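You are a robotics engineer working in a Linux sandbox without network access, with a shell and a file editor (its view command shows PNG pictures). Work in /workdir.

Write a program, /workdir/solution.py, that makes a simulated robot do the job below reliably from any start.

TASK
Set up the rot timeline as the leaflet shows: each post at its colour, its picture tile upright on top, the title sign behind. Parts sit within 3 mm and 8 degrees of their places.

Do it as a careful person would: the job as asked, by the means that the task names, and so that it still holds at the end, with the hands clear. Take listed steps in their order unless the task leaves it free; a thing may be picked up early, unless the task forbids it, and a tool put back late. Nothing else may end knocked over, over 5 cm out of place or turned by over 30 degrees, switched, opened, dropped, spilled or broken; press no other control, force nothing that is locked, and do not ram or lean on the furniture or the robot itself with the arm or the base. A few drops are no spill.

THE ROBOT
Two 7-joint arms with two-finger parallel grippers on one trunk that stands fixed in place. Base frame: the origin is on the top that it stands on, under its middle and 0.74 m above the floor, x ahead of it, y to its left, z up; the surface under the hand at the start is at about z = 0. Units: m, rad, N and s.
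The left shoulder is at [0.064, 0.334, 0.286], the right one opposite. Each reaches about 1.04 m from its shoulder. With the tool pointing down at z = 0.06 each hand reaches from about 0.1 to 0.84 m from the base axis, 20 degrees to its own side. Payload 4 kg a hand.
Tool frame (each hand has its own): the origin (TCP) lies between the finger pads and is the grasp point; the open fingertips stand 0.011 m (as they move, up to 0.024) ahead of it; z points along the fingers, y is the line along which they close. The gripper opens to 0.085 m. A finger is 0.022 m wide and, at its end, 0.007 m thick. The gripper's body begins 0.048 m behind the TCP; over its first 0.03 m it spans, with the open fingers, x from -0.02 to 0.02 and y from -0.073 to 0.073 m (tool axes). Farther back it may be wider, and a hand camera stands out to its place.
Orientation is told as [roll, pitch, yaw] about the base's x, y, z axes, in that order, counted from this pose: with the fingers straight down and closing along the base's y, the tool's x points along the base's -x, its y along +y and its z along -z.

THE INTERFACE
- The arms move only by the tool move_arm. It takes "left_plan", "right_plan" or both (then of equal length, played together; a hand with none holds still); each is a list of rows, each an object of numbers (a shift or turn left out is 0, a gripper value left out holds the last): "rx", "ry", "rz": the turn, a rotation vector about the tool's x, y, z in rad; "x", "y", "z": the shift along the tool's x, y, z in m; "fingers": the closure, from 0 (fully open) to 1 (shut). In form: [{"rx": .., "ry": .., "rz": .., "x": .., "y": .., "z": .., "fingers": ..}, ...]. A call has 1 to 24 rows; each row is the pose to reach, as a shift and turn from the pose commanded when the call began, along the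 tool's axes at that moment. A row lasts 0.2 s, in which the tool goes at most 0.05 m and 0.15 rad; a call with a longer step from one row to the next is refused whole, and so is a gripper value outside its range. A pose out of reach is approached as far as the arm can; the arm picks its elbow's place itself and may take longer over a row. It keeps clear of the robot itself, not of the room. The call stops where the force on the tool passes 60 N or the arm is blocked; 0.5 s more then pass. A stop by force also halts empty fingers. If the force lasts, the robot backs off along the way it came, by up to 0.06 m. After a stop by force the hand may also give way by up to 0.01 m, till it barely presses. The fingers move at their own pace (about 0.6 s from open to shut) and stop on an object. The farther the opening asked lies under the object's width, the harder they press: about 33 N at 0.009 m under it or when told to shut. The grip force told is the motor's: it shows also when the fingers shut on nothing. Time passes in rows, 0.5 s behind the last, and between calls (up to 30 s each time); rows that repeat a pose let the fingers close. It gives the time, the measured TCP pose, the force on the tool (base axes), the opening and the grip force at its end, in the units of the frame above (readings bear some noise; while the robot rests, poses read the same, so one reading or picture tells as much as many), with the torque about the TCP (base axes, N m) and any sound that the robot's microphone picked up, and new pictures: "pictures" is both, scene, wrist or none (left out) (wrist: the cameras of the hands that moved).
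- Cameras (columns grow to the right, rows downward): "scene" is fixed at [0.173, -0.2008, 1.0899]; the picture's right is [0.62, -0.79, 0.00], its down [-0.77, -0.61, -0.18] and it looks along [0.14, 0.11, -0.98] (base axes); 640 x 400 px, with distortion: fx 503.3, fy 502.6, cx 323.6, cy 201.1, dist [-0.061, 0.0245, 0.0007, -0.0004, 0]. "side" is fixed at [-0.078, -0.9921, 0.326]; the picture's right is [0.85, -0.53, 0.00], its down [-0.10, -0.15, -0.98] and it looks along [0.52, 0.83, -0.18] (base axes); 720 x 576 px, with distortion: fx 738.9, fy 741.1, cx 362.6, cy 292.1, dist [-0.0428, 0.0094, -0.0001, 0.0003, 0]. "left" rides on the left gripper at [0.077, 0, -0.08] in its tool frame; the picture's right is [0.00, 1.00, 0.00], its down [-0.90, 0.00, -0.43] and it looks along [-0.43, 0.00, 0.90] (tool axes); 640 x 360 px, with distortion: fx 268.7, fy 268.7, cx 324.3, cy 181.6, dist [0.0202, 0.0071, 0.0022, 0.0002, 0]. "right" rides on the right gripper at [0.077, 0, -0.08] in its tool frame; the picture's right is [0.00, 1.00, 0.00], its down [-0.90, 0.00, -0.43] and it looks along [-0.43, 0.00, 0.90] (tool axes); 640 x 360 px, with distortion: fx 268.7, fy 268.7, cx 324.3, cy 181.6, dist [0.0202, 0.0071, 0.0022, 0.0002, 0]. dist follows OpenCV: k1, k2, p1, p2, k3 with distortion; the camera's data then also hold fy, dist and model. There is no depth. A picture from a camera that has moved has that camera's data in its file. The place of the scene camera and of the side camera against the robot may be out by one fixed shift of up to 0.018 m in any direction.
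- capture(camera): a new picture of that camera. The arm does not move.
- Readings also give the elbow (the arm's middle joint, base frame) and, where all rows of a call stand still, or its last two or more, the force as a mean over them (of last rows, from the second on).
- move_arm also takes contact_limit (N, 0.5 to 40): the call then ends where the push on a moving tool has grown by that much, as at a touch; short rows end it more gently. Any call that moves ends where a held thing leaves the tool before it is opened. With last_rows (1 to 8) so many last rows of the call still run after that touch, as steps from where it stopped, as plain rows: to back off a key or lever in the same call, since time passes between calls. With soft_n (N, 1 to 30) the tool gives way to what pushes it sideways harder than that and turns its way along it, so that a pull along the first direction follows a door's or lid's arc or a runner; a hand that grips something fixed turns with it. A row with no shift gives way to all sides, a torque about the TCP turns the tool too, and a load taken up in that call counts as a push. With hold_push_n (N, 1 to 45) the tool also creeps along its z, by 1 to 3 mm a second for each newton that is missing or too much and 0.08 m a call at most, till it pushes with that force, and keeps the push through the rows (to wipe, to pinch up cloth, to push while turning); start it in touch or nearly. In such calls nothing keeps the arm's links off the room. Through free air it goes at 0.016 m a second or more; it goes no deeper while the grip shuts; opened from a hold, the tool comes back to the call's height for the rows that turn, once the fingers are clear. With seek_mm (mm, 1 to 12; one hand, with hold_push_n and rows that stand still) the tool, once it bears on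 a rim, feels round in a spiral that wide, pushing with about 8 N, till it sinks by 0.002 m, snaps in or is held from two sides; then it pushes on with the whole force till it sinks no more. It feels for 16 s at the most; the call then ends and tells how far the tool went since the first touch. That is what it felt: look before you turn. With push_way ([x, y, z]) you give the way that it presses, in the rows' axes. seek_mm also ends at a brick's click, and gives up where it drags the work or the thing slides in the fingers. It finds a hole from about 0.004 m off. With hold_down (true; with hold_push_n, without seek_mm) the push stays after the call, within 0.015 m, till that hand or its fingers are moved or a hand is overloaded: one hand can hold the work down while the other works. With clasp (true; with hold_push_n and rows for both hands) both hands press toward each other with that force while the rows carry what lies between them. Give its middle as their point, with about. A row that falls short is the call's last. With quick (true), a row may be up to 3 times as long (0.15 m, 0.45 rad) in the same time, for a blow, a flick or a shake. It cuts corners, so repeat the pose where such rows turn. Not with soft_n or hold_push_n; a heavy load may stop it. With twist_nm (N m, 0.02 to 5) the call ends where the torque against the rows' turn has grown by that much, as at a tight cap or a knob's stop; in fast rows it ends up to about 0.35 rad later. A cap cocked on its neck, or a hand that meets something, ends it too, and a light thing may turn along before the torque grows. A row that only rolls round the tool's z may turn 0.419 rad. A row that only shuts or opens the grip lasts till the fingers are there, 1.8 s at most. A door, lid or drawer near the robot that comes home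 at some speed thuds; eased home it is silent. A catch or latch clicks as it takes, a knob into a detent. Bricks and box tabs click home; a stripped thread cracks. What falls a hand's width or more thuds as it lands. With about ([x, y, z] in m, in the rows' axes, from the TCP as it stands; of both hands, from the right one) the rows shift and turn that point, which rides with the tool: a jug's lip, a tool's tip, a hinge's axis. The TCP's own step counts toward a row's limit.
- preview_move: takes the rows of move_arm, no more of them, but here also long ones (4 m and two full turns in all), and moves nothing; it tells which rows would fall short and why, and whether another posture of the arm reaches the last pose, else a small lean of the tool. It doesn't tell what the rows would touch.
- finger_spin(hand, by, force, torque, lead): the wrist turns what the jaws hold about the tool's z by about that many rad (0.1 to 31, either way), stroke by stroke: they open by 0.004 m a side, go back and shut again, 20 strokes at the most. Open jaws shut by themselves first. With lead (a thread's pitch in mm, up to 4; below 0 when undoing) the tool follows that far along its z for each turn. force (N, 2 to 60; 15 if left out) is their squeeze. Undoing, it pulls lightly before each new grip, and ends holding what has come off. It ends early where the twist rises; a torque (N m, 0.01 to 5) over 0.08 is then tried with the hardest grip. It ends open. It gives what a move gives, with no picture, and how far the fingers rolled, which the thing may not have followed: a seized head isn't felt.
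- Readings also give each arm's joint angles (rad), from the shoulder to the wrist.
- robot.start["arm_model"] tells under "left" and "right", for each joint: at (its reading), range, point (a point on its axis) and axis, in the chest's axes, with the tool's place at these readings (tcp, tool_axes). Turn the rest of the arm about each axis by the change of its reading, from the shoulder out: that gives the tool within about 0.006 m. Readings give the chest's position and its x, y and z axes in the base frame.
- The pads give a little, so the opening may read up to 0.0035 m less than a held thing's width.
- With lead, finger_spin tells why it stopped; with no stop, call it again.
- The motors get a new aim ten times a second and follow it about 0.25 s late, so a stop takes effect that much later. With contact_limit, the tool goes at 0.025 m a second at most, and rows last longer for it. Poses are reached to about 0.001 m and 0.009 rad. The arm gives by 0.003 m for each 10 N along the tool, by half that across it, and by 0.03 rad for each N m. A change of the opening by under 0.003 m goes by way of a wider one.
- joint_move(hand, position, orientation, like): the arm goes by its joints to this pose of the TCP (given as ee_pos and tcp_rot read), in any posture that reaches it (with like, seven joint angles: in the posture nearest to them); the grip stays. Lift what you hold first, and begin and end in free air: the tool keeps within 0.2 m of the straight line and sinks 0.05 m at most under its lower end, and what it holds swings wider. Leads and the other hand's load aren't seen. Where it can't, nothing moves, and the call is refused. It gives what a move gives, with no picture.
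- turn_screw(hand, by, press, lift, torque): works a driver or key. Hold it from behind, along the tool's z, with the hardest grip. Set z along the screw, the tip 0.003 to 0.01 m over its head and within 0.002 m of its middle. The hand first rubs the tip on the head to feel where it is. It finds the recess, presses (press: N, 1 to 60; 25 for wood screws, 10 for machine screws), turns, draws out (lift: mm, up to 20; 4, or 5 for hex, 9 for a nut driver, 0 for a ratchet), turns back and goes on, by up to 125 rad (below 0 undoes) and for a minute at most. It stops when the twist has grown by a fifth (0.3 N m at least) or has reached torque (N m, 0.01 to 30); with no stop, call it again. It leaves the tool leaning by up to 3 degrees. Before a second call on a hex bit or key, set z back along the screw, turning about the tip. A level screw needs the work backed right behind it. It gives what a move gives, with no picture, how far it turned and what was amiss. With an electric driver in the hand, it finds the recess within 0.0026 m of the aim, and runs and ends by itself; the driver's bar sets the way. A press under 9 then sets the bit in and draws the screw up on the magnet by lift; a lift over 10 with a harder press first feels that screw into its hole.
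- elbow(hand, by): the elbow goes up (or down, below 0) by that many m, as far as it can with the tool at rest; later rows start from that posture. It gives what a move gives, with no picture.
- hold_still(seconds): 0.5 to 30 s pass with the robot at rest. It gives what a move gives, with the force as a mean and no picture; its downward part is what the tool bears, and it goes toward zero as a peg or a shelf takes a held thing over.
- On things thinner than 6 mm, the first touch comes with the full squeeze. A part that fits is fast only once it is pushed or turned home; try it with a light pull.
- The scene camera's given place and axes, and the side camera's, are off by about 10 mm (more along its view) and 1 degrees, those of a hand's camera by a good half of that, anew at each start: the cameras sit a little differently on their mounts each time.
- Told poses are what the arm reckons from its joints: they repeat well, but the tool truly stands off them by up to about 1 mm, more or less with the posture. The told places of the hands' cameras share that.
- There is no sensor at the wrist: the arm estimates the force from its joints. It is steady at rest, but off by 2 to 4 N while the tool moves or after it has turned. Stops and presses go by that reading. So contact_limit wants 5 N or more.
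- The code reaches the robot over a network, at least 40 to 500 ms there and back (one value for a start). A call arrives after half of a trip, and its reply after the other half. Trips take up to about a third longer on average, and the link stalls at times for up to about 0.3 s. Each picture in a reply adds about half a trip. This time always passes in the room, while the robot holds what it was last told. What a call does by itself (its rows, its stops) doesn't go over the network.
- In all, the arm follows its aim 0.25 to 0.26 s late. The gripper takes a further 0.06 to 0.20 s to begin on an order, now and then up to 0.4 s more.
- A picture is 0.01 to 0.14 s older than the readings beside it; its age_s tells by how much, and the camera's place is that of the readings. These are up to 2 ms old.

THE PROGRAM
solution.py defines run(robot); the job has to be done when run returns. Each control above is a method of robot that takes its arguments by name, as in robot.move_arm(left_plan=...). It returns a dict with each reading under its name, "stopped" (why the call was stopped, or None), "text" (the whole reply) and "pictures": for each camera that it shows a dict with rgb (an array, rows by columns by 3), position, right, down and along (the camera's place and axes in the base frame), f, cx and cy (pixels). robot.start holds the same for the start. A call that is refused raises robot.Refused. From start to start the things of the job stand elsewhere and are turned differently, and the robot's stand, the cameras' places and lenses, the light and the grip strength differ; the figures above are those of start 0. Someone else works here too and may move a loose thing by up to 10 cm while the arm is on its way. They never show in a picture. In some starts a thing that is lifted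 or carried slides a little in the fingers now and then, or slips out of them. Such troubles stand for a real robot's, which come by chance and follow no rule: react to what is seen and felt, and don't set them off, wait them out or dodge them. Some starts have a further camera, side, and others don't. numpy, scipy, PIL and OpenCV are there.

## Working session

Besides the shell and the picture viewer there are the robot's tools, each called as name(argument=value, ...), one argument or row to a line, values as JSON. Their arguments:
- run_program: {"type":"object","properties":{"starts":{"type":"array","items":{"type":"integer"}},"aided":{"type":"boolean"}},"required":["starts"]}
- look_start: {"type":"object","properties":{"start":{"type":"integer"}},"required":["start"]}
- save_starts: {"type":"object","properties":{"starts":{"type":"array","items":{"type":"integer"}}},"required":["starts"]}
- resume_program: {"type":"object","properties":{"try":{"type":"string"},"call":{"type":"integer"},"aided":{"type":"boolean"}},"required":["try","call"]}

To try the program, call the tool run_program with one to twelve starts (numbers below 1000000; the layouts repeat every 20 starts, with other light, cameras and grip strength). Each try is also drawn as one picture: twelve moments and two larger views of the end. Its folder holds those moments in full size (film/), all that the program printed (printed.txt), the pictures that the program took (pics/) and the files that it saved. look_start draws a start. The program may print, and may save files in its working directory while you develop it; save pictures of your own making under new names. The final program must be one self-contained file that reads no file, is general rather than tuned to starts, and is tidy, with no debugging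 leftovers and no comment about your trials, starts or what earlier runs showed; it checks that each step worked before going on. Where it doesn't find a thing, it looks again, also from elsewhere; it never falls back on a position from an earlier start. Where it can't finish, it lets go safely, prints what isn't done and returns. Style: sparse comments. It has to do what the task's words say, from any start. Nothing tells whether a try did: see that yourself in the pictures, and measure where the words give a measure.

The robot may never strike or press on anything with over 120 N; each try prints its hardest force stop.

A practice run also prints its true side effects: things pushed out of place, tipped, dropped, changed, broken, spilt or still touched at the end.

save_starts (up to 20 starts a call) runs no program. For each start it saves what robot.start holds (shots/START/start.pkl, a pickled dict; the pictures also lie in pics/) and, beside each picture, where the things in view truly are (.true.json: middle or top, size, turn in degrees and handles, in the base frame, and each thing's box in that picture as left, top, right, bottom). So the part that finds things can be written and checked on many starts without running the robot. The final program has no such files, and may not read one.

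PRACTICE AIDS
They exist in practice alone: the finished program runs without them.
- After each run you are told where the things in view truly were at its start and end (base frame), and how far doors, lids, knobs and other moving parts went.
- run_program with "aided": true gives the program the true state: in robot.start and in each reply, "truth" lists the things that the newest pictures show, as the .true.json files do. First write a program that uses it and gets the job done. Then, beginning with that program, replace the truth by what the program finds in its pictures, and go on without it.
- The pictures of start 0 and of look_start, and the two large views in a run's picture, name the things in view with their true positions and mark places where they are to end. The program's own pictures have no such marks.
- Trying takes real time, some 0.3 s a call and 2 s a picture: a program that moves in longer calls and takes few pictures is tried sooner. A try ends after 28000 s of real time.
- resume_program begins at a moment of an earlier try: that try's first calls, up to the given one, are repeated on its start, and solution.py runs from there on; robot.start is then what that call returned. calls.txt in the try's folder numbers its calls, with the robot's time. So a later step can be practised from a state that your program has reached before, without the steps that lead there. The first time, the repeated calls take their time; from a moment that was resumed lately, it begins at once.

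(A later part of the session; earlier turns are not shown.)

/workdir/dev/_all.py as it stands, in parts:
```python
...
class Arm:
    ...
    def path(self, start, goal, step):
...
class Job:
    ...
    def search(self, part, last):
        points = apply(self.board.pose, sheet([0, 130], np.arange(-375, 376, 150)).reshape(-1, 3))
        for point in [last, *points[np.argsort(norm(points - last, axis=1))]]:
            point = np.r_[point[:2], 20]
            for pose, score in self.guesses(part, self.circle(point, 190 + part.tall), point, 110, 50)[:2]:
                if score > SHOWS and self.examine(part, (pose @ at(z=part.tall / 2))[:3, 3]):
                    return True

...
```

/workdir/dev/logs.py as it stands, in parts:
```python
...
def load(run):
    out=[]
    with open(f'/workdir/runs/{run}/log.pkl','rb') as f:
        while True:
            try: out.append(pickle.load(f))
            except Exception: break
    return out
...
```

```bash
cd /workdir && cat dev/harness.py dev/exp_sign.py dev/exp_short.py dev/ed.py dev/logs.py dev/lib.py; ls runs/021_start202 runs/022_start202
```

```text
# ================================================================ DEV HARNESS (not part of the solution)
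import pickle, time, traceback, sys
np.set_printoptions(precision=2, suppress=True, linewidth=200)
_TIL=['apple core','carton','shirt','tin can','bottle','cracked cup']
class _Rec:
    def __init__(s,robot):
        s.r=robot; s.Refused=robot.Refused; s.start=robot.start; s.f=open('log.pkl','wb'); s.n=0; s.truth={}; s.t=0; s.keep('start',{},robot.start)
    def keep(s,name,kw,r):
        d=dict(r); d['pictures']={k:{**p,'rgb':cv2.imencode('.webp',np.ascontiguousarray(p['rgb']),[cv2.IMWRITE_WEBP_QUALITY,101])[1]} for k,p in (r.get('pictures') or {}).items()}
        pickle.dump((name,kw,d),s.f); s.f.flush(); s.note(r)
    def note(s,r):
        s.t=r.get('time_s',s.t)
        if r.get('pictures'): s.truth={t['name']:t for t in r.get('truth') or []}
    def __getattr__(s,name):
        def call(**kw):
            if s.n>_MAXCALLS: raise SystemError('dev call limit')
            if name in('elbow','joint_move'): _p('      ',name,kw['hand'])
            r=getattr(s.r,name)(**kw); s.n+=1; s.keep(name,kw,r); return r
        return call
_R=None; _MAXCALLS=1500
_DBG=None
def _p(*a): print(f'[{_R.n} {_R.t:.0f}]',*a,file=_DBG,flush=True)
def tname_(part): return _TIL[part.index]+' tile' if part.kind=='tile' else part.name
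def _true(part):
    t=_R.truth.get(_TIL[part.index]+' tile' if part.kind=='tile' else part.name)
    return t and f"true d={np.array(t['centre'])*1000-part.point(part.tall/2)} yaw {t.get('yaw')} tilt {t.get('tilt')}"
def _wrap(owner,name,after=None,before=None):
    f=getattr(owner,name) if owner else globals()[name]
    def g(*a,**k):
        b=before and before(*a,**k); r=f(*a,**k)
        if after: after(r,b,*a,**k)
        return r
    setattr(owner,name,g) if owner else globals().__setitem__(name,g)
def _al(r,b,views,body,others,shift,turn,pivot=(0,0,0)):
    D=inv(b@at(*pivot))@body.pose@at(*pivot)
    _p('   align',getattr(body,'name','base'),f'q {r:.2f}',D[:3,3],turn_of(D)/DEG,_true(body) if isinstance(body,Part) else '')
_wrap(None,'align',_al,lambda v,b,*a,**k:b.pose.copy())
def _go(r,b,arm,goal,step=35,touch=None,turning=True,**o):
    e=arm.pose[:3,3]-goal[:3,3]; a=turn_of(arm.pose@inv(goal))*1000
    _p('      go',arm.side[0],goal[:3,3].round(1),'err',e.round(1),a.round(0),'touch' if r else '','q',np.array(arm.joints).round(1),'w',round(arm.width,1))
_wrap(Arm,'go',_go)
_wrap(Arm,'open',lambda r,b,arm,w:_p('      open',arm.side[0],w,'->',round(arm.width,1)))
_wrap(None,'hand_eye',lambda r,b,*a:_p('mount',r[0][:3,3],turn_of(r[0])/DEG,'base',r[1][:2,3],round(turn_of(r[1])[2]/DEG,2),'rms',round(r[2],2)))
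_wrap(None,'spot',lambda r,b,*a:_p('   spot',round(r[0],2),r[1][:2,3]))
_wrap(None,'linear_sum_assignment',lambda r,b,a:_p('survey',r[1],'\n',-a))
_wrap(Evidence,'guesses',lambda r,b,e,*a:[_p('   guess',round(sc,2),(P@at(z=e.part.tall/2))[:3,3].round(),'up',P[:3,2],'n',P[:3,0]) for P,sc in r])
_wrap(Evidence,'rate',lambda r,b,e,poses,*a:len(poses)==1 and _p('   rate',r))
_wrap(None,'likeness',lambda r,b,*a:_p('   likeness',round(float(r),2)))
_wrap(Job,'choose_grip',lambda r,b,*a:r and _p('grip',r[0].side,r[1],r[2][:3,3],r[2][:3,2],r[4:]))
for _n in 'set_up bring drag sight find examine hand_over lay_down insert put_back follow_kit'.split():
    _wrap(Job,_n,(lambda n:lambda r,b,*a:n in('sight','examine','set_up') and _p(n,'->',r))(_n),(lambda n:lambda j,*a:_p('==',n,*[getattr(x,'name',getattr(x,'side','')) for x in a],n=='insert' and a[0].held.name or ''))(_n))
_wrap(Job,'lower',lambda r,b,*a:_p('sunk',round(r,1)))
_wrap(Job,'sits',lambda r,b,j,p,*w:_R.truth and tname_(p) in _R.truth and sys._getframe(2).f_code.co_name=='set_up' and _p('sits',r,(inv(j.seat(p))@j.facing(p.pose)@at(z=p.tall/2))[:3,3]-[0,0,p.tall/2]))
def _sc(r,b,j,arm):
    s,P=spot(j.scene(),j.pattern,BOARD_HALF,3,j.spotted,120,range(-20,21)); _p('   scenecheck',round(s,2),(inv(j.spotted)@P)[:2,3].round())
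_SCENE=False
_wrap(Job,'aim',lambda *a:_SCENE and _sc(*a))
_T0=Trouble.__init__
def _ti(s,m): _T0(s,m); _p('TROUBLE',m)
Trouble.__init__=_ti
_DROPS={}; _SEED=0
_play=Arm.play
def _drop_play(arm,rows,**o):
    part=arm.held; plan=part and _DROPS.get(part.name)
    if not plan or 'x' not in rows[0] or o: return _play(arm,rows,**o)
    far=[1000*norm([r['x'],r['y'],r['z']]) for r in rows]
    if far[-1]<plan[0]: plan[0]-=far[-1]; return _play(arm,rows,**o)
    k=max(0,next(i for i,f in enumerate(far) if f>=plan[0])-2); plan.pop(0); grip=arm.grip; p0=arm.pose; arm.held=None; part.lost=True
    _play(arm,[dict(r,fingers=1-(arm.span+6)/85) if i>=k else r for i,r in enumerate(rows[:k+4])]); part.pose=p0@at(*[1000*rows[min(k+2,len(rows)-1)][c] for c in 'xyz'])@grip; arm.open(0)
    raise Trouble(f'the {part.name} was dropped on purpose')
Arm.play=_drop_play
def _rng(robot): return np.random.default_rng(int(robot.start['pictures']['scene']['rgb'].astype(int).sum())+_SEED)
_run=run
def run(robot):
    global _R,_DBG
    off=type(robot).__name__ in('Fake','Replay'); _DBG=robot.out if off else open('debug.txt','w')
    _R=robot if off else _Rec(robot); t=time.process_time()
    try: globals().get('experiment',_run)(_R)
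    except Exception: print(traceback.format_exc()[-500:])
    print('cpu',round(time.process_time()-t),'calls',_R.n,'time',_R.t)
def experiment(robot):
    job=Job(robot); job.begin(); s=job.sign
    job.locate(s)
    for k in range(14):
        try:
            if k in (5,10): s.pose=at(z=3)@s.pose
            job.bring(s); job.locate(s)
            t=robot.truth['title sign']; _p('RESULT',k,np.array(t['centre'])*1000-job.seat(s)[:3,3],t['tilt'],'seen',(s.point(67.5)-job.seat(s)[:3,3]),round(s.pose[0,2]/DEG,1))
        except Trouble as e: print(e); job.stuck=True; job.withdraw(); job.locate(s)
_MAXCALLS=660
def sub(f,a,b,n=1):
    s=open(f).read(); assert s.count(a)>=1,(f,a); open(f,'w').write(s.replace(a,b,n))
def between(f,a,b,new):
    s=open(f).read(); i=s.index(a); j=s.index(b,i) if b else len(s); open(f,'w').write(s[:i]+new+s[j:])
A,B,C,D=['/workdir/src/'+n for n in('a_geom.py','b_vision.py','c_arm.py','d_job.py')]
H='/workdir/dev/harness.py'
from lib import *
def load(run):
    out=[]
    with open(f'/workdir/runs/{run}/log.pkl','rb') as f:
        while True:
            try: out.append(pickle.load(f))
            except Exception: break
    return out
def pic(rec):
    (k,p),=[(k,p) for k,p in rec[2]['pictures'].items()][:1]
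    return k,{**p,'rgb':cv2.imdecode(p['rgb'],1)}
import re
TIL=['apple core','carton','shirt','tin can','bottle','cracked cup']
def tname(p): return TIL[p.index]+' tile' if p.kind=='tile' else p.name
class Log:
    """views and true poses of a logged run"""
    def __init__(s,run):
        s.L=load(run); s.txt=open(f'/workdir/runs/{run}/debug.txt').read(); s.mount={}; s.base={}; s.gains={}
        for m in re.finditer(r'\[(\d+) \d+\] mount \[(.*?)\] \[(.*?)\] base \[(.*?)\] (\S+)',s.txt):
            i=int(m[1]); k,p=pic(s.L[i]); f=lambda t:np.array(t.split(),float)
            s.mount[k]=frame(f(m[2]),f(m[3])*DEG); s.base[k]=at(*f(m[4]))@spun(z=float(m[5])*DEG); s.gains[k]=balance(View(p,s.mount[k]),s.base[k])
    def view(s,i):
        k,p=pic(s.L[i]); j=i
        while k+'_ee_pos' not in s.L[j][2]: j-=1
        r=s.L[j][2]; v=View(p,s.mount[k],hand_body(1000*r[k+'_opening'],tool_of(r,k)),s.gains[k]); v.side=k; return v
    def truth(s,i): return {t['name']:t for t in s.L[i][2].get('truth') or []}
    def caps(s): return [i for i,r in enumerate(s.L) if r[0]=='capture' and r[1]['camera']!='scene']
import glob,pickle,sys,os
_src=''.join(open(f).read() for f in sorted(glob.glob('/workdir/src/*.py')))
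open('/workdir/dev/_all.py','w').write(_src)
exec(compile(_src,'/workdir/dev/_all.py','exec'))
np.set_printoptions(precision=2,suppress=True,linewidth=160)
def tool_of(r,side):
    T=frame(1000*np.array(r[side+'_ee_pos']),Rotation.from_euler('xyz',r[side+'_tcp_rot']).as_rotvec())
    return T@spun(y=np.pi)
def draw(v,bodies,others=(),s=2,all_=False):
    im=cv2.resize(np.clip(v.image,0,255).astype(np.uint8),None,fx=s,fy=s,interpolation=cv2.INTER_CUBIC)
    for b in bodies:
        if not len(b.points): P=apply(b.pose,next(outline(b.boxes,1.5))); ok=np.ones(len(P),bool)&(apply(inv(v.pose),P)[:,2]>5)
        else: P=apply(b.pose,b.points); ok=v.sees(P,[*bodies,*others])
        for u in v.project(P[ok]):
            if abs(u).max()<3000: cv2.circle(im,tuple(np.rint(((u+0.5)*s-0.5)*16).astype(int).tolist()),12,(0,255,255),-1,cv2.LINE_AA,4)
    return im
def save(ims,cols=2,out='pics/a.png'):
    ims=list(ims); h=max(i.shape[0] for i in ims); w=max(i.shape[1] for i in ims)
    ims=[np.pad(i,((0,h-i.shape[0]),(0,w-i.shape[1]),(0,0))) for i in ims]
    while len(ims)%cols: ims.append(ims[0]*0)
    cv2.imwrite('/workdir/'+out,np.vstack([np.hstack(ims[i:i+cols]) for i in range(0,len(ims),cols)])[:,:,::-1])
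def ortho(v,T,ra,rb,res,ax=(0,1)):
    A,B=np.meshgrid(np.arange(*ra,res),np.arange(*rb,res)); P=np.zeros(A.shape+(3,)); P[...,ax[0]]=A; P[...,ax[1]]=B
    return v.sample(v.project(apply(T,P)))
runs/021_start202:
calls.txt
debug.txt
film
film.png
log.pkl
pics
printed.txt
solution.py

runs/022_start202:
calls.txt
film
film.png
pics
printed.txt
solution.py
```

```bash
cd /workdir && sed -n '495,580p' runs/021_start202/calls.txt | cut -c1-220; cat runs/021_start202/printed.txt | head -30
```

```text
495 732.2 s capture
496 733.3 s move_arm
497 735.0 s move_arm
498 735.1 s capture
499 737.5 s move_arm
500 737.7 s capture
501 739.5 s move_arm
502 741.5 s move_arm
503 742.7 s move_arm
504 746.5 s move_arm
505 747.4 s move_arm
506 748.6 s move_arm
507 750.5 s move_arm
508 751.4 s move_arm
509 752.6 s move_arm
510 755.9 s move_arm
511 756.9 s move_arm
512 757.7 s move_arm
513 758.8 s move_arm
514 759.6 s move_arm
515 760.5 s move_arm
516 761.3 s move_arm
517 762.4 s move_arm
518 763.3 s move_arm
519 764.1 s move_arm
520 767.2 s move_arm
521 768.0 s move_arm
522 769.3 s move_arm
523 770.9 s move_arm
524 771.9 s move_arm
525 772.8 s move_arm
526 776.8 s move_arm
527 777.7 s move_arm
528 778.9 s move_arm
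529 779.8 s move_arm
530 782.0 s move_arm
531 782.9 s move_arm
532 783.8 s move_arm
533 784.6 s move_arm
534 786.6 s move_arm
535 787.5 s move_arm
536 788.4 s move_arm
537 789.5 s move_arm
538 791.4 s move_arm
539 792.3 s move_arm
540 793.1 s move_arm
541 794.2 s move_arm
542 796.2 s move_arm
543 797.0 s move_arm
544 797.9 s move_arm
545 799.0 s move_arm
546 801.1 s move_arm
547 802.0 s move_arm
548 802.9 s move_arm
549 803.7 s move_arm
550 805.8 s move_arm
551 806.7 s move_arm
552 807.5 s move_arm
553 808.6 s move_arm
554 810.8 s move_arm
555 811.7 s move_arm
556 812.5 s move_arm
557 813.6 s move_arm
558 815.9 s move_arm
559 816.8 s move_arm
560 817.7 s move_arm
561 818.5 s move_arm
562 820.8 s move_arm
563 821.7 s move_arm
564 822.5 s move_arm
565 823.4 s move_arm
566 825.9 s move_arm
567 826.7 s move_arm
568 827.6 s move_arm
569 828.6 s move_arm
570 831.1 s move_arm
571 832.0 s move_arm
572 832.8 s move_arm
573 833.7 s move_arm
574 836.1 s move_arm
575 836.9 s move_arm
576 837.8 s move_arm
577 838.6 s move_arm
578 840.9 s move_arm
579 841.8 s move_arm
580 842.6 s move_arm
the green tile slipped out
the grip on the green tile is not right
the right arm falls short
the title sign has to wait for more room
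side in
            ~~~~~~~~~~^^^^^^^^^^^^^^^^^^^^^^^^^^^^^^^^^^
  File "solution.py", line 832, in watch
    return arm.look()
           ~~~~~~~~^^
  File "solution.py", line 554, in look
    picture = self.robot.capture(camera=self.side)['pictures'][self.side]
              ~~~~~~~~~~~~~~~~~~^^^^^^^^^^^^^^^^^^
  File "solution.py", line 1355, in call
    if s.n>_MAXCALLS: raise SystemError('dev call limit')
                      ^^^^^^^^^^^^^^^^^^^^^^^^^^^^^^^^^^^
SystemError: dev call limit

cpu 54 calls 661 time 967.8
```

```bash
cd /workdir && awk -F'[][ ]' '$2>=498 && $2<=535' runs/021_start202/debug.txt | cut -c1-200; cd dev && python3 - <<'E'
from logs import *
L=load('021_start202')
for i in range(500,530):
    n,kw,r=L[i]
    print(i,n,{k:(len(v) if isinstance(v,list) else v) for k,v in kw.items()},np.array(r.get('right_ee_pos',[0]))*1000,r.get('right_force'),r.get('right_moment'),r.get('right_opening'),r.get('right_grip_force'),r.get('stopped'))
E
```

```text
[499 738]       go r [ 547.6 -245.   237.1] err [ 0.3  0.7 -0.3] [-4. -2. -3.]  q [ 0.7  0.6  0.9  1.5 -0.5  1.3  1.8] w 15.2
[500 738]    align title sign q 0.91 [-0.49 -0.49  0.68] [-0.51  0.04  0.14] true d=[-0.16  0.32 -0.18] yaw -90.0 tilt 0
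[500 738]    rate [0.44]
[500 738] sight -> True
[500 738] sits False [ 163.49 -400.34   -3.59]
[500 738] == bring title sign 
[500 738] grip right place [ 487.19 -204.95  121.68] [-0.   -0.01 -1.  ] (3, 19)
[501 740]       open r 19 -> 19.2
[502 742]       go r [ 487.2 -204.4  237.8] err [-0.3 -1.  -0.2] [-1.  1.  3.]  q [ 0.9  0.5  0.9  1.6 -0.4  1.2  1.7] w 19.2
[503 743]       go r [ 487.2 -204.4  186.7] err [ 0.9  0.3 -0.1] [-1.  0.  1.]  q [ 0.8  0.5  0.8  1.7 -0.4  1.1  1.7] w 19.2
[504 746]       go r [ 487.2 -204.9  124.7] err [-0.4  0.6 -0.6] [ 2.  1. -5.]  q [ 0.8  0.6  0.8  1.8 -0.5  0.9  1.8] w 19.2
[505 747]       go r [ 487.2 -204.9  121.7] err [-0.5 -0.2  0.6] [2. 1. 5.]  q [ 0.8  0.6  0.8  1.8 -0.5  0.9  1.8] w 19.2
[506 749]       open r 0 -> 2.8
[507 750]       go r [ 487.  -205.   168.1] err [0.7 0.4 0.5] [-0.  2.  2.]  q [ 0.8  0.6  0.8  1.7 -0.5  1.   1.7] w 2.8
[507 750] == insert right title sign
[508 751]       go r [ 487.7 -204.6  174.6] err [ 0.  -0.2 -0.5] [ 0. -2.  0.]  q [ 0.8  0.6  0.8  1.7 -0.5  1.1  1.7] w 2.8
[509 753]       go r [ 400.8 -204.6  174.6] err [-1.3  0.   0.4] [ 0. -1. -3.]  q [ 1.   0.4  0.9  2.  -0.4  0.9  1.6] w 2.8
[510 756]       go r [400.6 194.7 174.6] err [ 1.   0.1 -0.8] [ 0.  1. -4.]  q [ 1.3  0.9  0.8  1.  -0.6  1.4  0.9] w 2.8
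[511 757]       go r [346.7 194.7 174.6] err [ 0.3 -0.5  0.6] [ 0. -2. -4.]  q [ 1.4  0.9  0.8  1.1 -0.6  1.4  0.8] w 2.8
[512 758]       go r [346.7 194.7 154.5] err [0.3 0.5 5.7] [ 1. -0.  6.]  q [ 1.4  0.9  0.8  1.1 -0.6  1.3  0.9] w 2.8
[513 759]       go r [346.7 194.7 154.5] err [0.7 0.7 5.7] [2. 1. 1.]  q [ 1.4  0.9  0.8  1.1 -0.6  1.3  0.9] w 3.1
[514 760]       go r [346.7 194.7 154.5] err [0.8 1.  5.7] [ 1. -4.  1.]  q [ 1.4  0.9  0.8  1.1 -0.6  1.3  0.9] w 3.1
[515 760]       go r [346.7 194.7 154.5] err [1.2 0.9 5.5] [10. -8.  1.]  q [ 1.4  0.9  0.8  1.2 -0.6  1.3  0.9] w 3.1
[515 760] TROUBLE the right arm falls short
[515 760] == put_back right 
[516 761]       go r [347.9 195.6 175. ] err [ -3.2   0.  -15. ] [-0.  7.  0.]  q [ 1.4  0.9  0.8  1.2 -0.6  1.3  0.9] w 2.8
[517 762]       go r [400.6 195.6 160. ] err [-1.4 -2.9 -7.2] [-16.  16.  -3.]  q [ 1.3  1.   0.8  1.  -0.6  1.4  0.9] w 4.3
[518 763]       go r [400.6 195.6 160. ] err [-0.  -0.3 -0.6] [-5. -5. -4.]  q [ 1.3  1.   0.8  1.  -0.6  1.4  0.9] w 3.7
[519 764]       go r [400.6 195.6 166. ] err [ 0.7 -0.2 -1.3] [ 3. -9.  4.]  q [ 1.3  0.9  0.8  1.  -0.6  1.4  0.9] w 3.1
[520 767]       go r [ 400.8 -205.7  166. ] err [-0.   1.1  1.8] [17.  2. -1.]  q [ 1.   0.4  0.9  2.  -0.4  0.9  1.7] w 2.8
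[521 768]       go r [ 400.8 -205.7  176.4] err [-0.9 -1.3 -1.6] [-14.   5.  -1.]  q [ 1.   0.4  0.9  2.  -0.4  0.9  1.6] w 2.8
[522 769]       go r [ 487.8 -205.7  176.4] err [0.4 0.1 0.3] [-4. -0.  0.]  q [ 0.8  0.6  0.9  1.7 -0.5  1.1  1.7] w 2.8
[523 771]       go r [ 487.8 -205.7  145.4] err [ 0.8 -0.1 22. ] [ 4. -2. -1.] touch q [ 0.8  0.6  0.8  1.7 -0.5  1.   1.8] w 2.8
[523 771] sunk -30.0
[524 772]       go r [ 488.6 -205.8  187.4] err [-0.9  1.3  0.5] [-8.  0.  0.]  q [ 0.8  0.5  0.9  1.7 -0.4  1.1  1.7] w 2.8
[525 773]       go r [ 479.7 -204.5  187.9] err [ 0.2 -0.2 -0.5] [0. 0. 0.]  q [ 0.9  0.5  0.9  1.7 -0.4  1.1  1.7] w 2.8
[526 777]       go r [ 479.9 -204.7  163.4] err [ 0.8 -0.2  3.1] [12.  1.  0.]  q [ 0.8  0.5  0.8  1.8 -0.5  1.   1.7] w 2.8
[527 778]       go r [ 480.7 -204.9  178.5] err [-0.9 -0.2 -3.3] [-13.   1.   0.]  q [ 0.9  0.5  0.9  1.8 -0.5  1.1  1.7] w 2.8
[528 779]       go r [ 487.8 -205.5  174.5] err [ 0.3 -0.  -0.1] [ 3. -3. -1.]  q [ 0.8  0.6  0.8  1.7 -0.5  1.1  1.7] w 2.8
[529 780]       go r [ 487.8 -205.5  170.5] err [ 0.2 -0.1  0.2] [ 3. -3. -1.]  q [ 0.8  0.6  0.8  1.7 -0.5  1.   1.7] w 2.8
[530 782]       go r [ 487.8 -205.5  146.5] err [-0.1  0.8 19.2] [10.  2.  1.] touch q [ 0.8  0.6  0.8  1.8 -0.5  1.   1.8] w 2.8
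[530 782] sunk 0.8
[531 783]       go r [ 487.7 -204.7  177.7] err [ 0.  -0.8  0.4] [-10.  -6.  -0.]  q [ 0.8  0.5  0.8  1.7 -0.5  1.1  1.7] w 2.8
[532 784]       go r [ 487.8 -204.7  174.5] err [ 0.2  0.2 -0.2] [2. 5. 1.]  q [ 0.8  0.6  0.8  1.7 -0.5  1.1  1.7] w 2.8
[533 785]       go r [ 487.8 -204.7  170.5] err [-0.4 -0.6 -0.8] [ 0.  4. -1.]  q [ 0.8  0.6  0.8  1.7 -0.5  1.   1.7] w 2.8
[534 787]       go r [ 487.8 -204.7  146.5] err [ 0.7  0.3 19.4] [ 5. -2.  1.] touch q [ 0.8  0.6  0.8  1.7 -0.5  1.   1.7] w 2.8
[534 787] sunk 0.6
[535 788]       go r [ 488.5 -204.4  177.9] err [-1.  -0.7 -0.1] [-9.  2.  0.]  q [ 0.8  0.5  0.8  1.7 -0.4  1.1  1.7] w 2.8
500 capture {'camera': 'right'} [0] None None None None None
501 move_arm {'right_plan': 1} [ 547.5 -244.5  237.8] [0.0, -1.0, -2.5] [-0.18, -0.12, -0.09] 0.0192 0.1 None
502 move_arm {'right_plan': 3} [ 486.9 -205.4  237.6] [0.6, -0.8, -2.0] [-0.09, -0.09, -0.05] 0.0192 0.0 None
503 move_arm {'right_plan': 2} [ 488.1 -204.1  186.6] [-0.6, -1.1, -0.1] [-0.03, -0.24, 0.1] 0.0192 0.0 None
504 move_arm {'right_plan': 16, 'contact_limit': 10} [ 486.8 -204.3  124.1] [0.4, 1.5, 0.0] [-0.09, 0.05, 0.1] 0.0192 0.0 None
505 move_arm {'right_plan': 1, 'contact_limit': 10} [ 486.7 -205.1  122.3] [-0.3, -0.2, -0.3] [-0.04, 0.06, -0.16] 0.0192 0.0 None
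506 move_arm {'right_plan': 1} [ 487.  -205.   122.1] [-0.2, 0.2, -0.4] [-0.11, 0.08, -0.25] 0.0028 29.7 None
507 move_arm {'right_plan': 6} [ 487.7 -204.6  168.6] [0.1, -1.2, -2.6] [0.13, 0.12, -0.36] 0.0028 29.6 None
508 move_arm {'right_plan': 1} [ 487.7 -204.8  174.1] [0.5, -1.1, -2.0] [0.05, 0.14, -0.33] 0.0028 29.7 None
509 move_arm {'right_plan': 3} [ 399.5 -204.6  175. ] [1.6, 0.1, -2.0] [0.02, 0.2, -0.27] 0.0028 29.2 None
510 move_arm {'right_plan': 12} [401.6 194.8 173.8] [-0.4, -1.4, -1.9] [-0.04, 0.08, -0.12] 0.0028 29.9 None
511 move_arm {'right_plan': 2} [347.  194.2 175.2] [0.4, -0.1, -1.8] [-0.11, 0.07, -0.25] 0.0028 29.5 None
512 move_arm {'right_plan': 1} [347.  195.2 160.2] [-0.7, -2.7, 9.2] [-0.13, -0.01, -0.1] 0.0028 30.1 None
513 move_arm {'right_plan': 1} [347.4 195.4 160.2] [-0.5, -2.0, 16.8] [-0.42, -0.04, -0.14] 0.0031 29.9 None
514 move_arm {'right_plan': 1} [347.5 195.7 160.2] [-0.4, -3.0, 24.3] [-0.4, 0.06, -0.06] 0.0031 30.1 None
515 move_arm {'right_plan': 1} [347.9 195.6 160. ] [0.0, -1.9, 32.4] [-0.18, 0.16, -0.18] 0.0031 30.0 None
516 move_arm {'right_plan': 1} [344.7 195.6 160. ] [0.7, 0.7, 10.2] [0.04, 0.26, -0.29] 0.0028 29.6 None
517 move_arm {'right_plan': 2} [399.2 192.7 152.8] [-2.1, -1.4, 2.7] [-0.01, -0.05, -0.24] 0.0043 31.2 None
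518 move_arm {'right_plan': 1} [400.6 195.3 159.4] [-0.7, -1.2, -1.5] [0.0, 0.05, -0.33] 0.0037 29.8 None
519 move_arm {'right_plan': 1} [401.3 195.4 164.7] [0.2, -0.7, -2.2] [-0.03, 0.08, -0.28] 0.0031 29.9 None
520 move_arm {'right_plan': 12} [ 400.8 -204.6  167.8] [0.0, 2.0, 0.9] [0.28, 0.12, -0.25] 0.0028 29.6 None
521 move_arm {'right_plan': 1} [ 399.9 -207.   174.8] [-0.7, -1.0, -2.6] [-0.03, 0.05, -0.25] 0.0028 30.4 None
522 move_arm {'right_plan': 3} [ 488.2 -205.6  176.7] [-0.9, -1.1, -1.1] [-0.04, 0.05, -0.18] 0.0028 29.9 None
523 move_arm {'right_plan': 8, 'contact_limit': 6} [ 488.6 -205.8  167.4] [1.2, 0.9, 0.1] [-0.07, 0.21, -0.07] 0.0028 29.9 stopped in row 5 (right hand): the force on the tool changed by as much as was asked; the commanded pose now lies on the row's line, as far along as the tool got
524 move_arm {'right_plan': 2} [ 487.7 -204.5  187.9] [2.0, 0.1, -2.1] [0.03, 0.37, -0.09] 0.0028 29.9 None
525 move_arm {'right_plan': 1} [ 479.9 -204.7  187.4] [2.7, 0.4, -1.8] [0.06, 0.14, -0.12] 0.0028 29.5 None
526 move_arm {'right_plan': 17, 'contact_limit': 7} [ 480.7 -204.9  166.5] [-0.9, 0.1, 6.4] [0.28, 0.01, 0.14] 0.0028 29.2 None
527 move_arm {'right_plan': 1} [ 479.8 -205.1  175.2] [-0.3, 0.4, -1.7] [-0.1, 0.05, -0.08] 0.0028 29.8 None
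528 move_arm {'right_plan': 3, 'contact_limit': 6} [ 488.1 -205.5  174.4] [-1.1, -0.1, 1.9] [-0.13, -0.22, 0.16] 0.0028 29.4 None
529 move_arm {'right_plan': 1, 'contact_limit': 6} [ 488.  -205.6  170.7] [0.4, -0.7, 0.8] [0.2, 0.12, 0.1] 0.0028 29.8 None
```

```bash
cd /workdir/dev && python3 - <<'E'
from logs import *
import os
F=[]
for run in sorted(os.listdir('../runs')):
    if run[:3] not in ('017','018','019','021') or not os.path.exists(f'../runs/{run}/log.pkl'): continue
    for i,(n,kw,r) in enumerate(load(run)):
        if n=='move_arm' and set(kw)<= {'left_plan','right_plan'}:
            s='left' if 'left_plan' in kw else 'right'
            if 'x' in kw[s+'_plan'][0]: F.append((norm(r[s+'_force']),run,i))
f=np.array([x[0] for x in F]); print(len(f),np.percentile(f,[50,90,99,99.9]))
print([(round(a,1),b,c) for a,b,c in sorted(F)[::-1][:40]])
E
```

```text
7901 [1.7  2.99 5.02 8.13]
[(np.float64(32.5), '021_start202', 515), (np.float64(24.5), '021_start202', 514), (np.float64(16.9), '021_start202', 513), (np.float64(10.5), '019_start115', 41), (np.float64(10.2), '021_start202', 516), (np.float64(9.6), '021_start202', 512), (np.float64(9.3), '017_start81', 22), (np.float64(9.1), '017_start81', 238), (np.float64(8.0), '019_start115', 39), (np.float64(8.0), '017_start81', 239), (np.float64(7.9), '017_start81', 6), (np.float64(7.7), '017_start81', 7), (np.float64(7.5), '017_start81', 25), (np.float64(7.4), '017_start81', 34), (np.float64(7.4), '017_start91', 42), (np.float64(7.2), '017_start81', 18), (np.float64(7.2), '019_start115', 14), (np.float64(7.2), '017_start81', 20), (np.float64(7.1), '018_start107', 41), (np.float64(7.0), '017_start91', 40), (np.float64(7.0), '017_start81', 27), (np.float64(7.0), '017_start81', 29), (np.float64(6.9), '019_start115', 46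), (np.float64(6.9), '017_start81', 392), (np.float64(6.8), '017_start81', 24), (np.float64(6.7), '017_start81', 33), (np.float64(6.6), '019_start115', 35), (np.float64(6.6), '018_start90', 674), (np.float64(6.4), '018_start90', 676), (np.float64(6.4), '019_start115', 42), (np.float64(6.3), '018_start107', 35), (np.float64(6.3), '017_start81', 31), (np.float64(6.2), '017_start81', 427), (np.float64(6.1), '017_start81', 395), (np.float64(6.1), '018_start102', 22), (np.float64(6.0), '019_start115', 50), (np.float64(6.0), '019_start115', 15), (np.float64(5.9), '019_start115', 51), (np.float64(5.9), '017_start91', 14), (np.float64(5.8), '019_start115', 44)]
```

```bash
cd /workdir && grep -h "align title sign" runs/0{09,10,11,12,13,14,15,16,17,18,19,21}_*/debug.txt 2>/dev/null | awk '{print}' | grep -E "true d" | python3 -c "
import sys,re
for l in sys.stdin:
    m=re.search(r'q (\S+) \[(.*?)\]',l); v=list(map(float,m[2].split()))
    if abs(v[2])>3.5: print(l.strip()[:170])
" | head -40; grep -l "title sign slipped" runs/*/printed.txt
```

```text
[222 321]    align title sign q 0.56 [10.09 -5.9  -8.35] [ -1.9    0.44 -11.67] true d=[-13.89   0.34   0.24] yaw 179.0 tilt 90
[222 321]    align title sign q 0.93 [ 9.82  8.58 -8.1 ] [ -2.16  -0.49 -11.69] true d=[ 0.   -0.06  0.18] yaw 179.0 tilt 90
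[222 321]    align title sign q 0.94 [ 4.71 -5.92 -4.53] [ 5.31 -2.26 -0.66] true d=[ 0.13 -0.05  0.26] yaw 179.0 tilt 90
[252 384]    align title sign q 0.87 [ -5.98  -8.98 -10.61] [11.77  1.08 -6.9 ] true d=[-0.22  0.06  0.6 ] yaw 179.0 tilt 90
[252 384]    align title sign q 0.87 [ 5.41 -7.81 -9.04] [ 4.78 -2.96  4.91] true d=[0.02 0.   0.57] yaw 179.0 tilt 90
[275 427]    align title sign q 0.94 [ 6.24  8.91 -4.16] [-4.84  0.26 -6.82] true d=[-0.    0.02  0.  ] yaw 179.0 tilt 90
[275 427]    align title sign q 0.94 [ 5.63  9.   -4.13] [-4.96 -0.53 -7.08] true d=[-0.    0.03  0.02] yaw 179.0 tilt 90
[275 427]    align title sign q 0.94 [ 5.73  9.   -4.06] [-4.93 -0.89 -7.94] true d=[-0.    0.03  0.02] yaw 179.0 tilt 90
[275 427]    align title sign q 0.94 [ 6.8   8.33 -8.26] [-4.44 -1.81 -9.03] true d=[-0.    0.01 -0.  ] yaw 179.0 tilt 90
[275 427]    align title sign q 0.93 [ 8.65  8.15 -9.15] [-5.12  1.06 -9.42] true d=[-0.01  0.01 -0.05] yaw 179.0 tilt 90
[275 427]    align title sign q 0.94 [ 9.39  8.08 -9.66] [ -5.98   0.85 -10.54] true d=[-0.04  0.01 -0.07] yaw 179.0 tilt 90
[275 427]    align title sign q 0.93 [ 7.89  8.48 -7.81] [-5.15  2.54 -8.88] true d=[-0.01  0.02 -0.04] yaw 179.0 tilt 90
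[312 504]    align title sign q 0.43 [  5.02   6.05 -14.62] [ 1.84  0.22 11.23] true d=[14.44 -3.19 -3.37] yaw 179.0 tilt 90
[312 504]    align title sign q 0.40 [  0.43  -1.09 -10.52] [-4.27  3.18 -2.31] true d=[ 8.63 -7.16 -7.88] yaw 179.0 tilt 90
[340 562]    align title sign q 0.56 [ 10.82  -6.97 -12.53] [ 4.69 -2.65 10.11] true d=[-0.1  -0.27 -1.28] yaw 179.0 tilt 90
[340 562]    align title sign q 0.78 [ 11.12   7.37 -11.96] [ -5.69   2.53 -12.6 ] true d=[ 0.1  -0.14  0.29] yaw 179.0 tilt 90
[370 620]    align title sign q 0.92 [  6.55  -6.43 -17.36] [ 6.1  -3.11  5.23] true d=[ 0.06 -0.09  0.3 ] yaw 179.0 tilt 90
[398 677]    align title sign q 0.85 [  7.08   8.43 -12.  ] [-10.49  -2.31  -7.4 ] true d=[-0.05 -0.22 -0.03] yaw 179.0 tilt 90
[398 677]    align title sign q 0.86 [ 11.22   7.92 -11.48] [-10.55   2.01 -11.41] true d=[-0.04 -0.14 -0.06] yaw 179.0 tilt 90
[426 736]    align title sign q 0.90 [  7.18   7.69 -14.63] [-4.94 -4.8  -6.06] true d=[-0.05 -0.11  0.33] yaw 179.0 tilt 90
[426 736]    align title sign q 0.90 [  7.35   7.63 -14.23] [-5.32 -4.58 -5.86] true d=[-0.06 -0.11  0.32] yaw 179.0 tilt 90
[426 736]    align title sign q 0.90 [13.14  6.93 -9.02] [ -4.37  -1.61 -13.23] true d=[ 0.11 -0.02  0.33] yaw 179.0 tilt 90
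[426 736]    align title sign q 0.49 [-3.79  2.81 -8.54] [  5.05   5.17 -12.73] true d=[-11.66  -0.06  -7.32] yaw 179.0 tilt 90
[455 793]    align title sign q 0.84 [ 7.89  7.96 -8.68] [-5.14 -2.86 -5.88] true d=[-0.15 -0.15 -0.09] yaw 179.0 tilt 90
[455 793]    align title sign q 0.87 [ 2.15 -8.74 -4.2 ] [ 3.95 -1.46  1.59] true d=[-0.02 -0.11  0.01] yaw 179.0 tilt 90
[694 1058]    align title sign q 0.94 [  0.01   0.54 -15.7 ] [-0.2   0.02  0.06] true d=[-0.59  0.37 -1.85] yaw -90.0 tilt 0
[241 399]    align title sign q 0.93 [-0.14 -0.18 -4.25] [-0.07 -0.11  0.06] true d=[-0.06 -0.22  1.12] yaw -90.0 tilt 0
[240 314]    align title sign q 0.99 [ 0.04 -0.69 -4.79] [-0.01  0.05 -0.06] true d=[0.52 0.31 1.34] yaw -90.0 tilt 0
[632 927]    align title sign q 0.85 [ 7.93  2.18 -8.82] [ 3.72  9.03 -2.83] true d=[-0.49  0.89  0.21] yaw 91.0 tilt 90
```

```bash
cd /workdir && grep -l "title sign.*tilt 90" runs/*/debug.txt; for f in $(grep -l "title sign.*tilt 90" runs/*/debug.txt); do echo $f; grep -E "TROUBLE|== (insert|put_back|lay_down).*" $f | grep -B3 -A3 -i "sign" | head -20; done
```

```text
runs/011_start5/debug.txt
runs/021_start202/debug.txt
runs/011_start5/debug.txt
[53 91] == insert right title sign
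[77 124] == insert right title sign
[100 154] == insert right title sign
[124 186] == insert right title sign
[191 265] TROUBLE the title sign does not go in
[192 266] == lay_down right
[222 321] TROUBLE no grip on the title sign is free
[252 384] TROUBLE no grip on the title sign is free
[275 427] TROUBLE no grip on the title sign is free
[312 504] TROUBLE no grip on the title sign is free
[340 562] TROUBLE no grip on the title sign is free
[370 620] TROUBLE no grip on the title sign is free
[398 677] TROUBLE no grip on the title sign is free
[426 736] TROUBLE no grip on the title sign is free
runs/021_start202/debug.txt
[401 615] == insert right red tile
[431 654] == insert right purple tile
[460 692] == insert right blue tile
[507 750] == insert right title sign
[515 760] TROUBLE the right arm falls short
[515 760] == put_back right 
[587 852] == lay_down right 
[632 927] TROUBLE the title sign has to wait for more room
```

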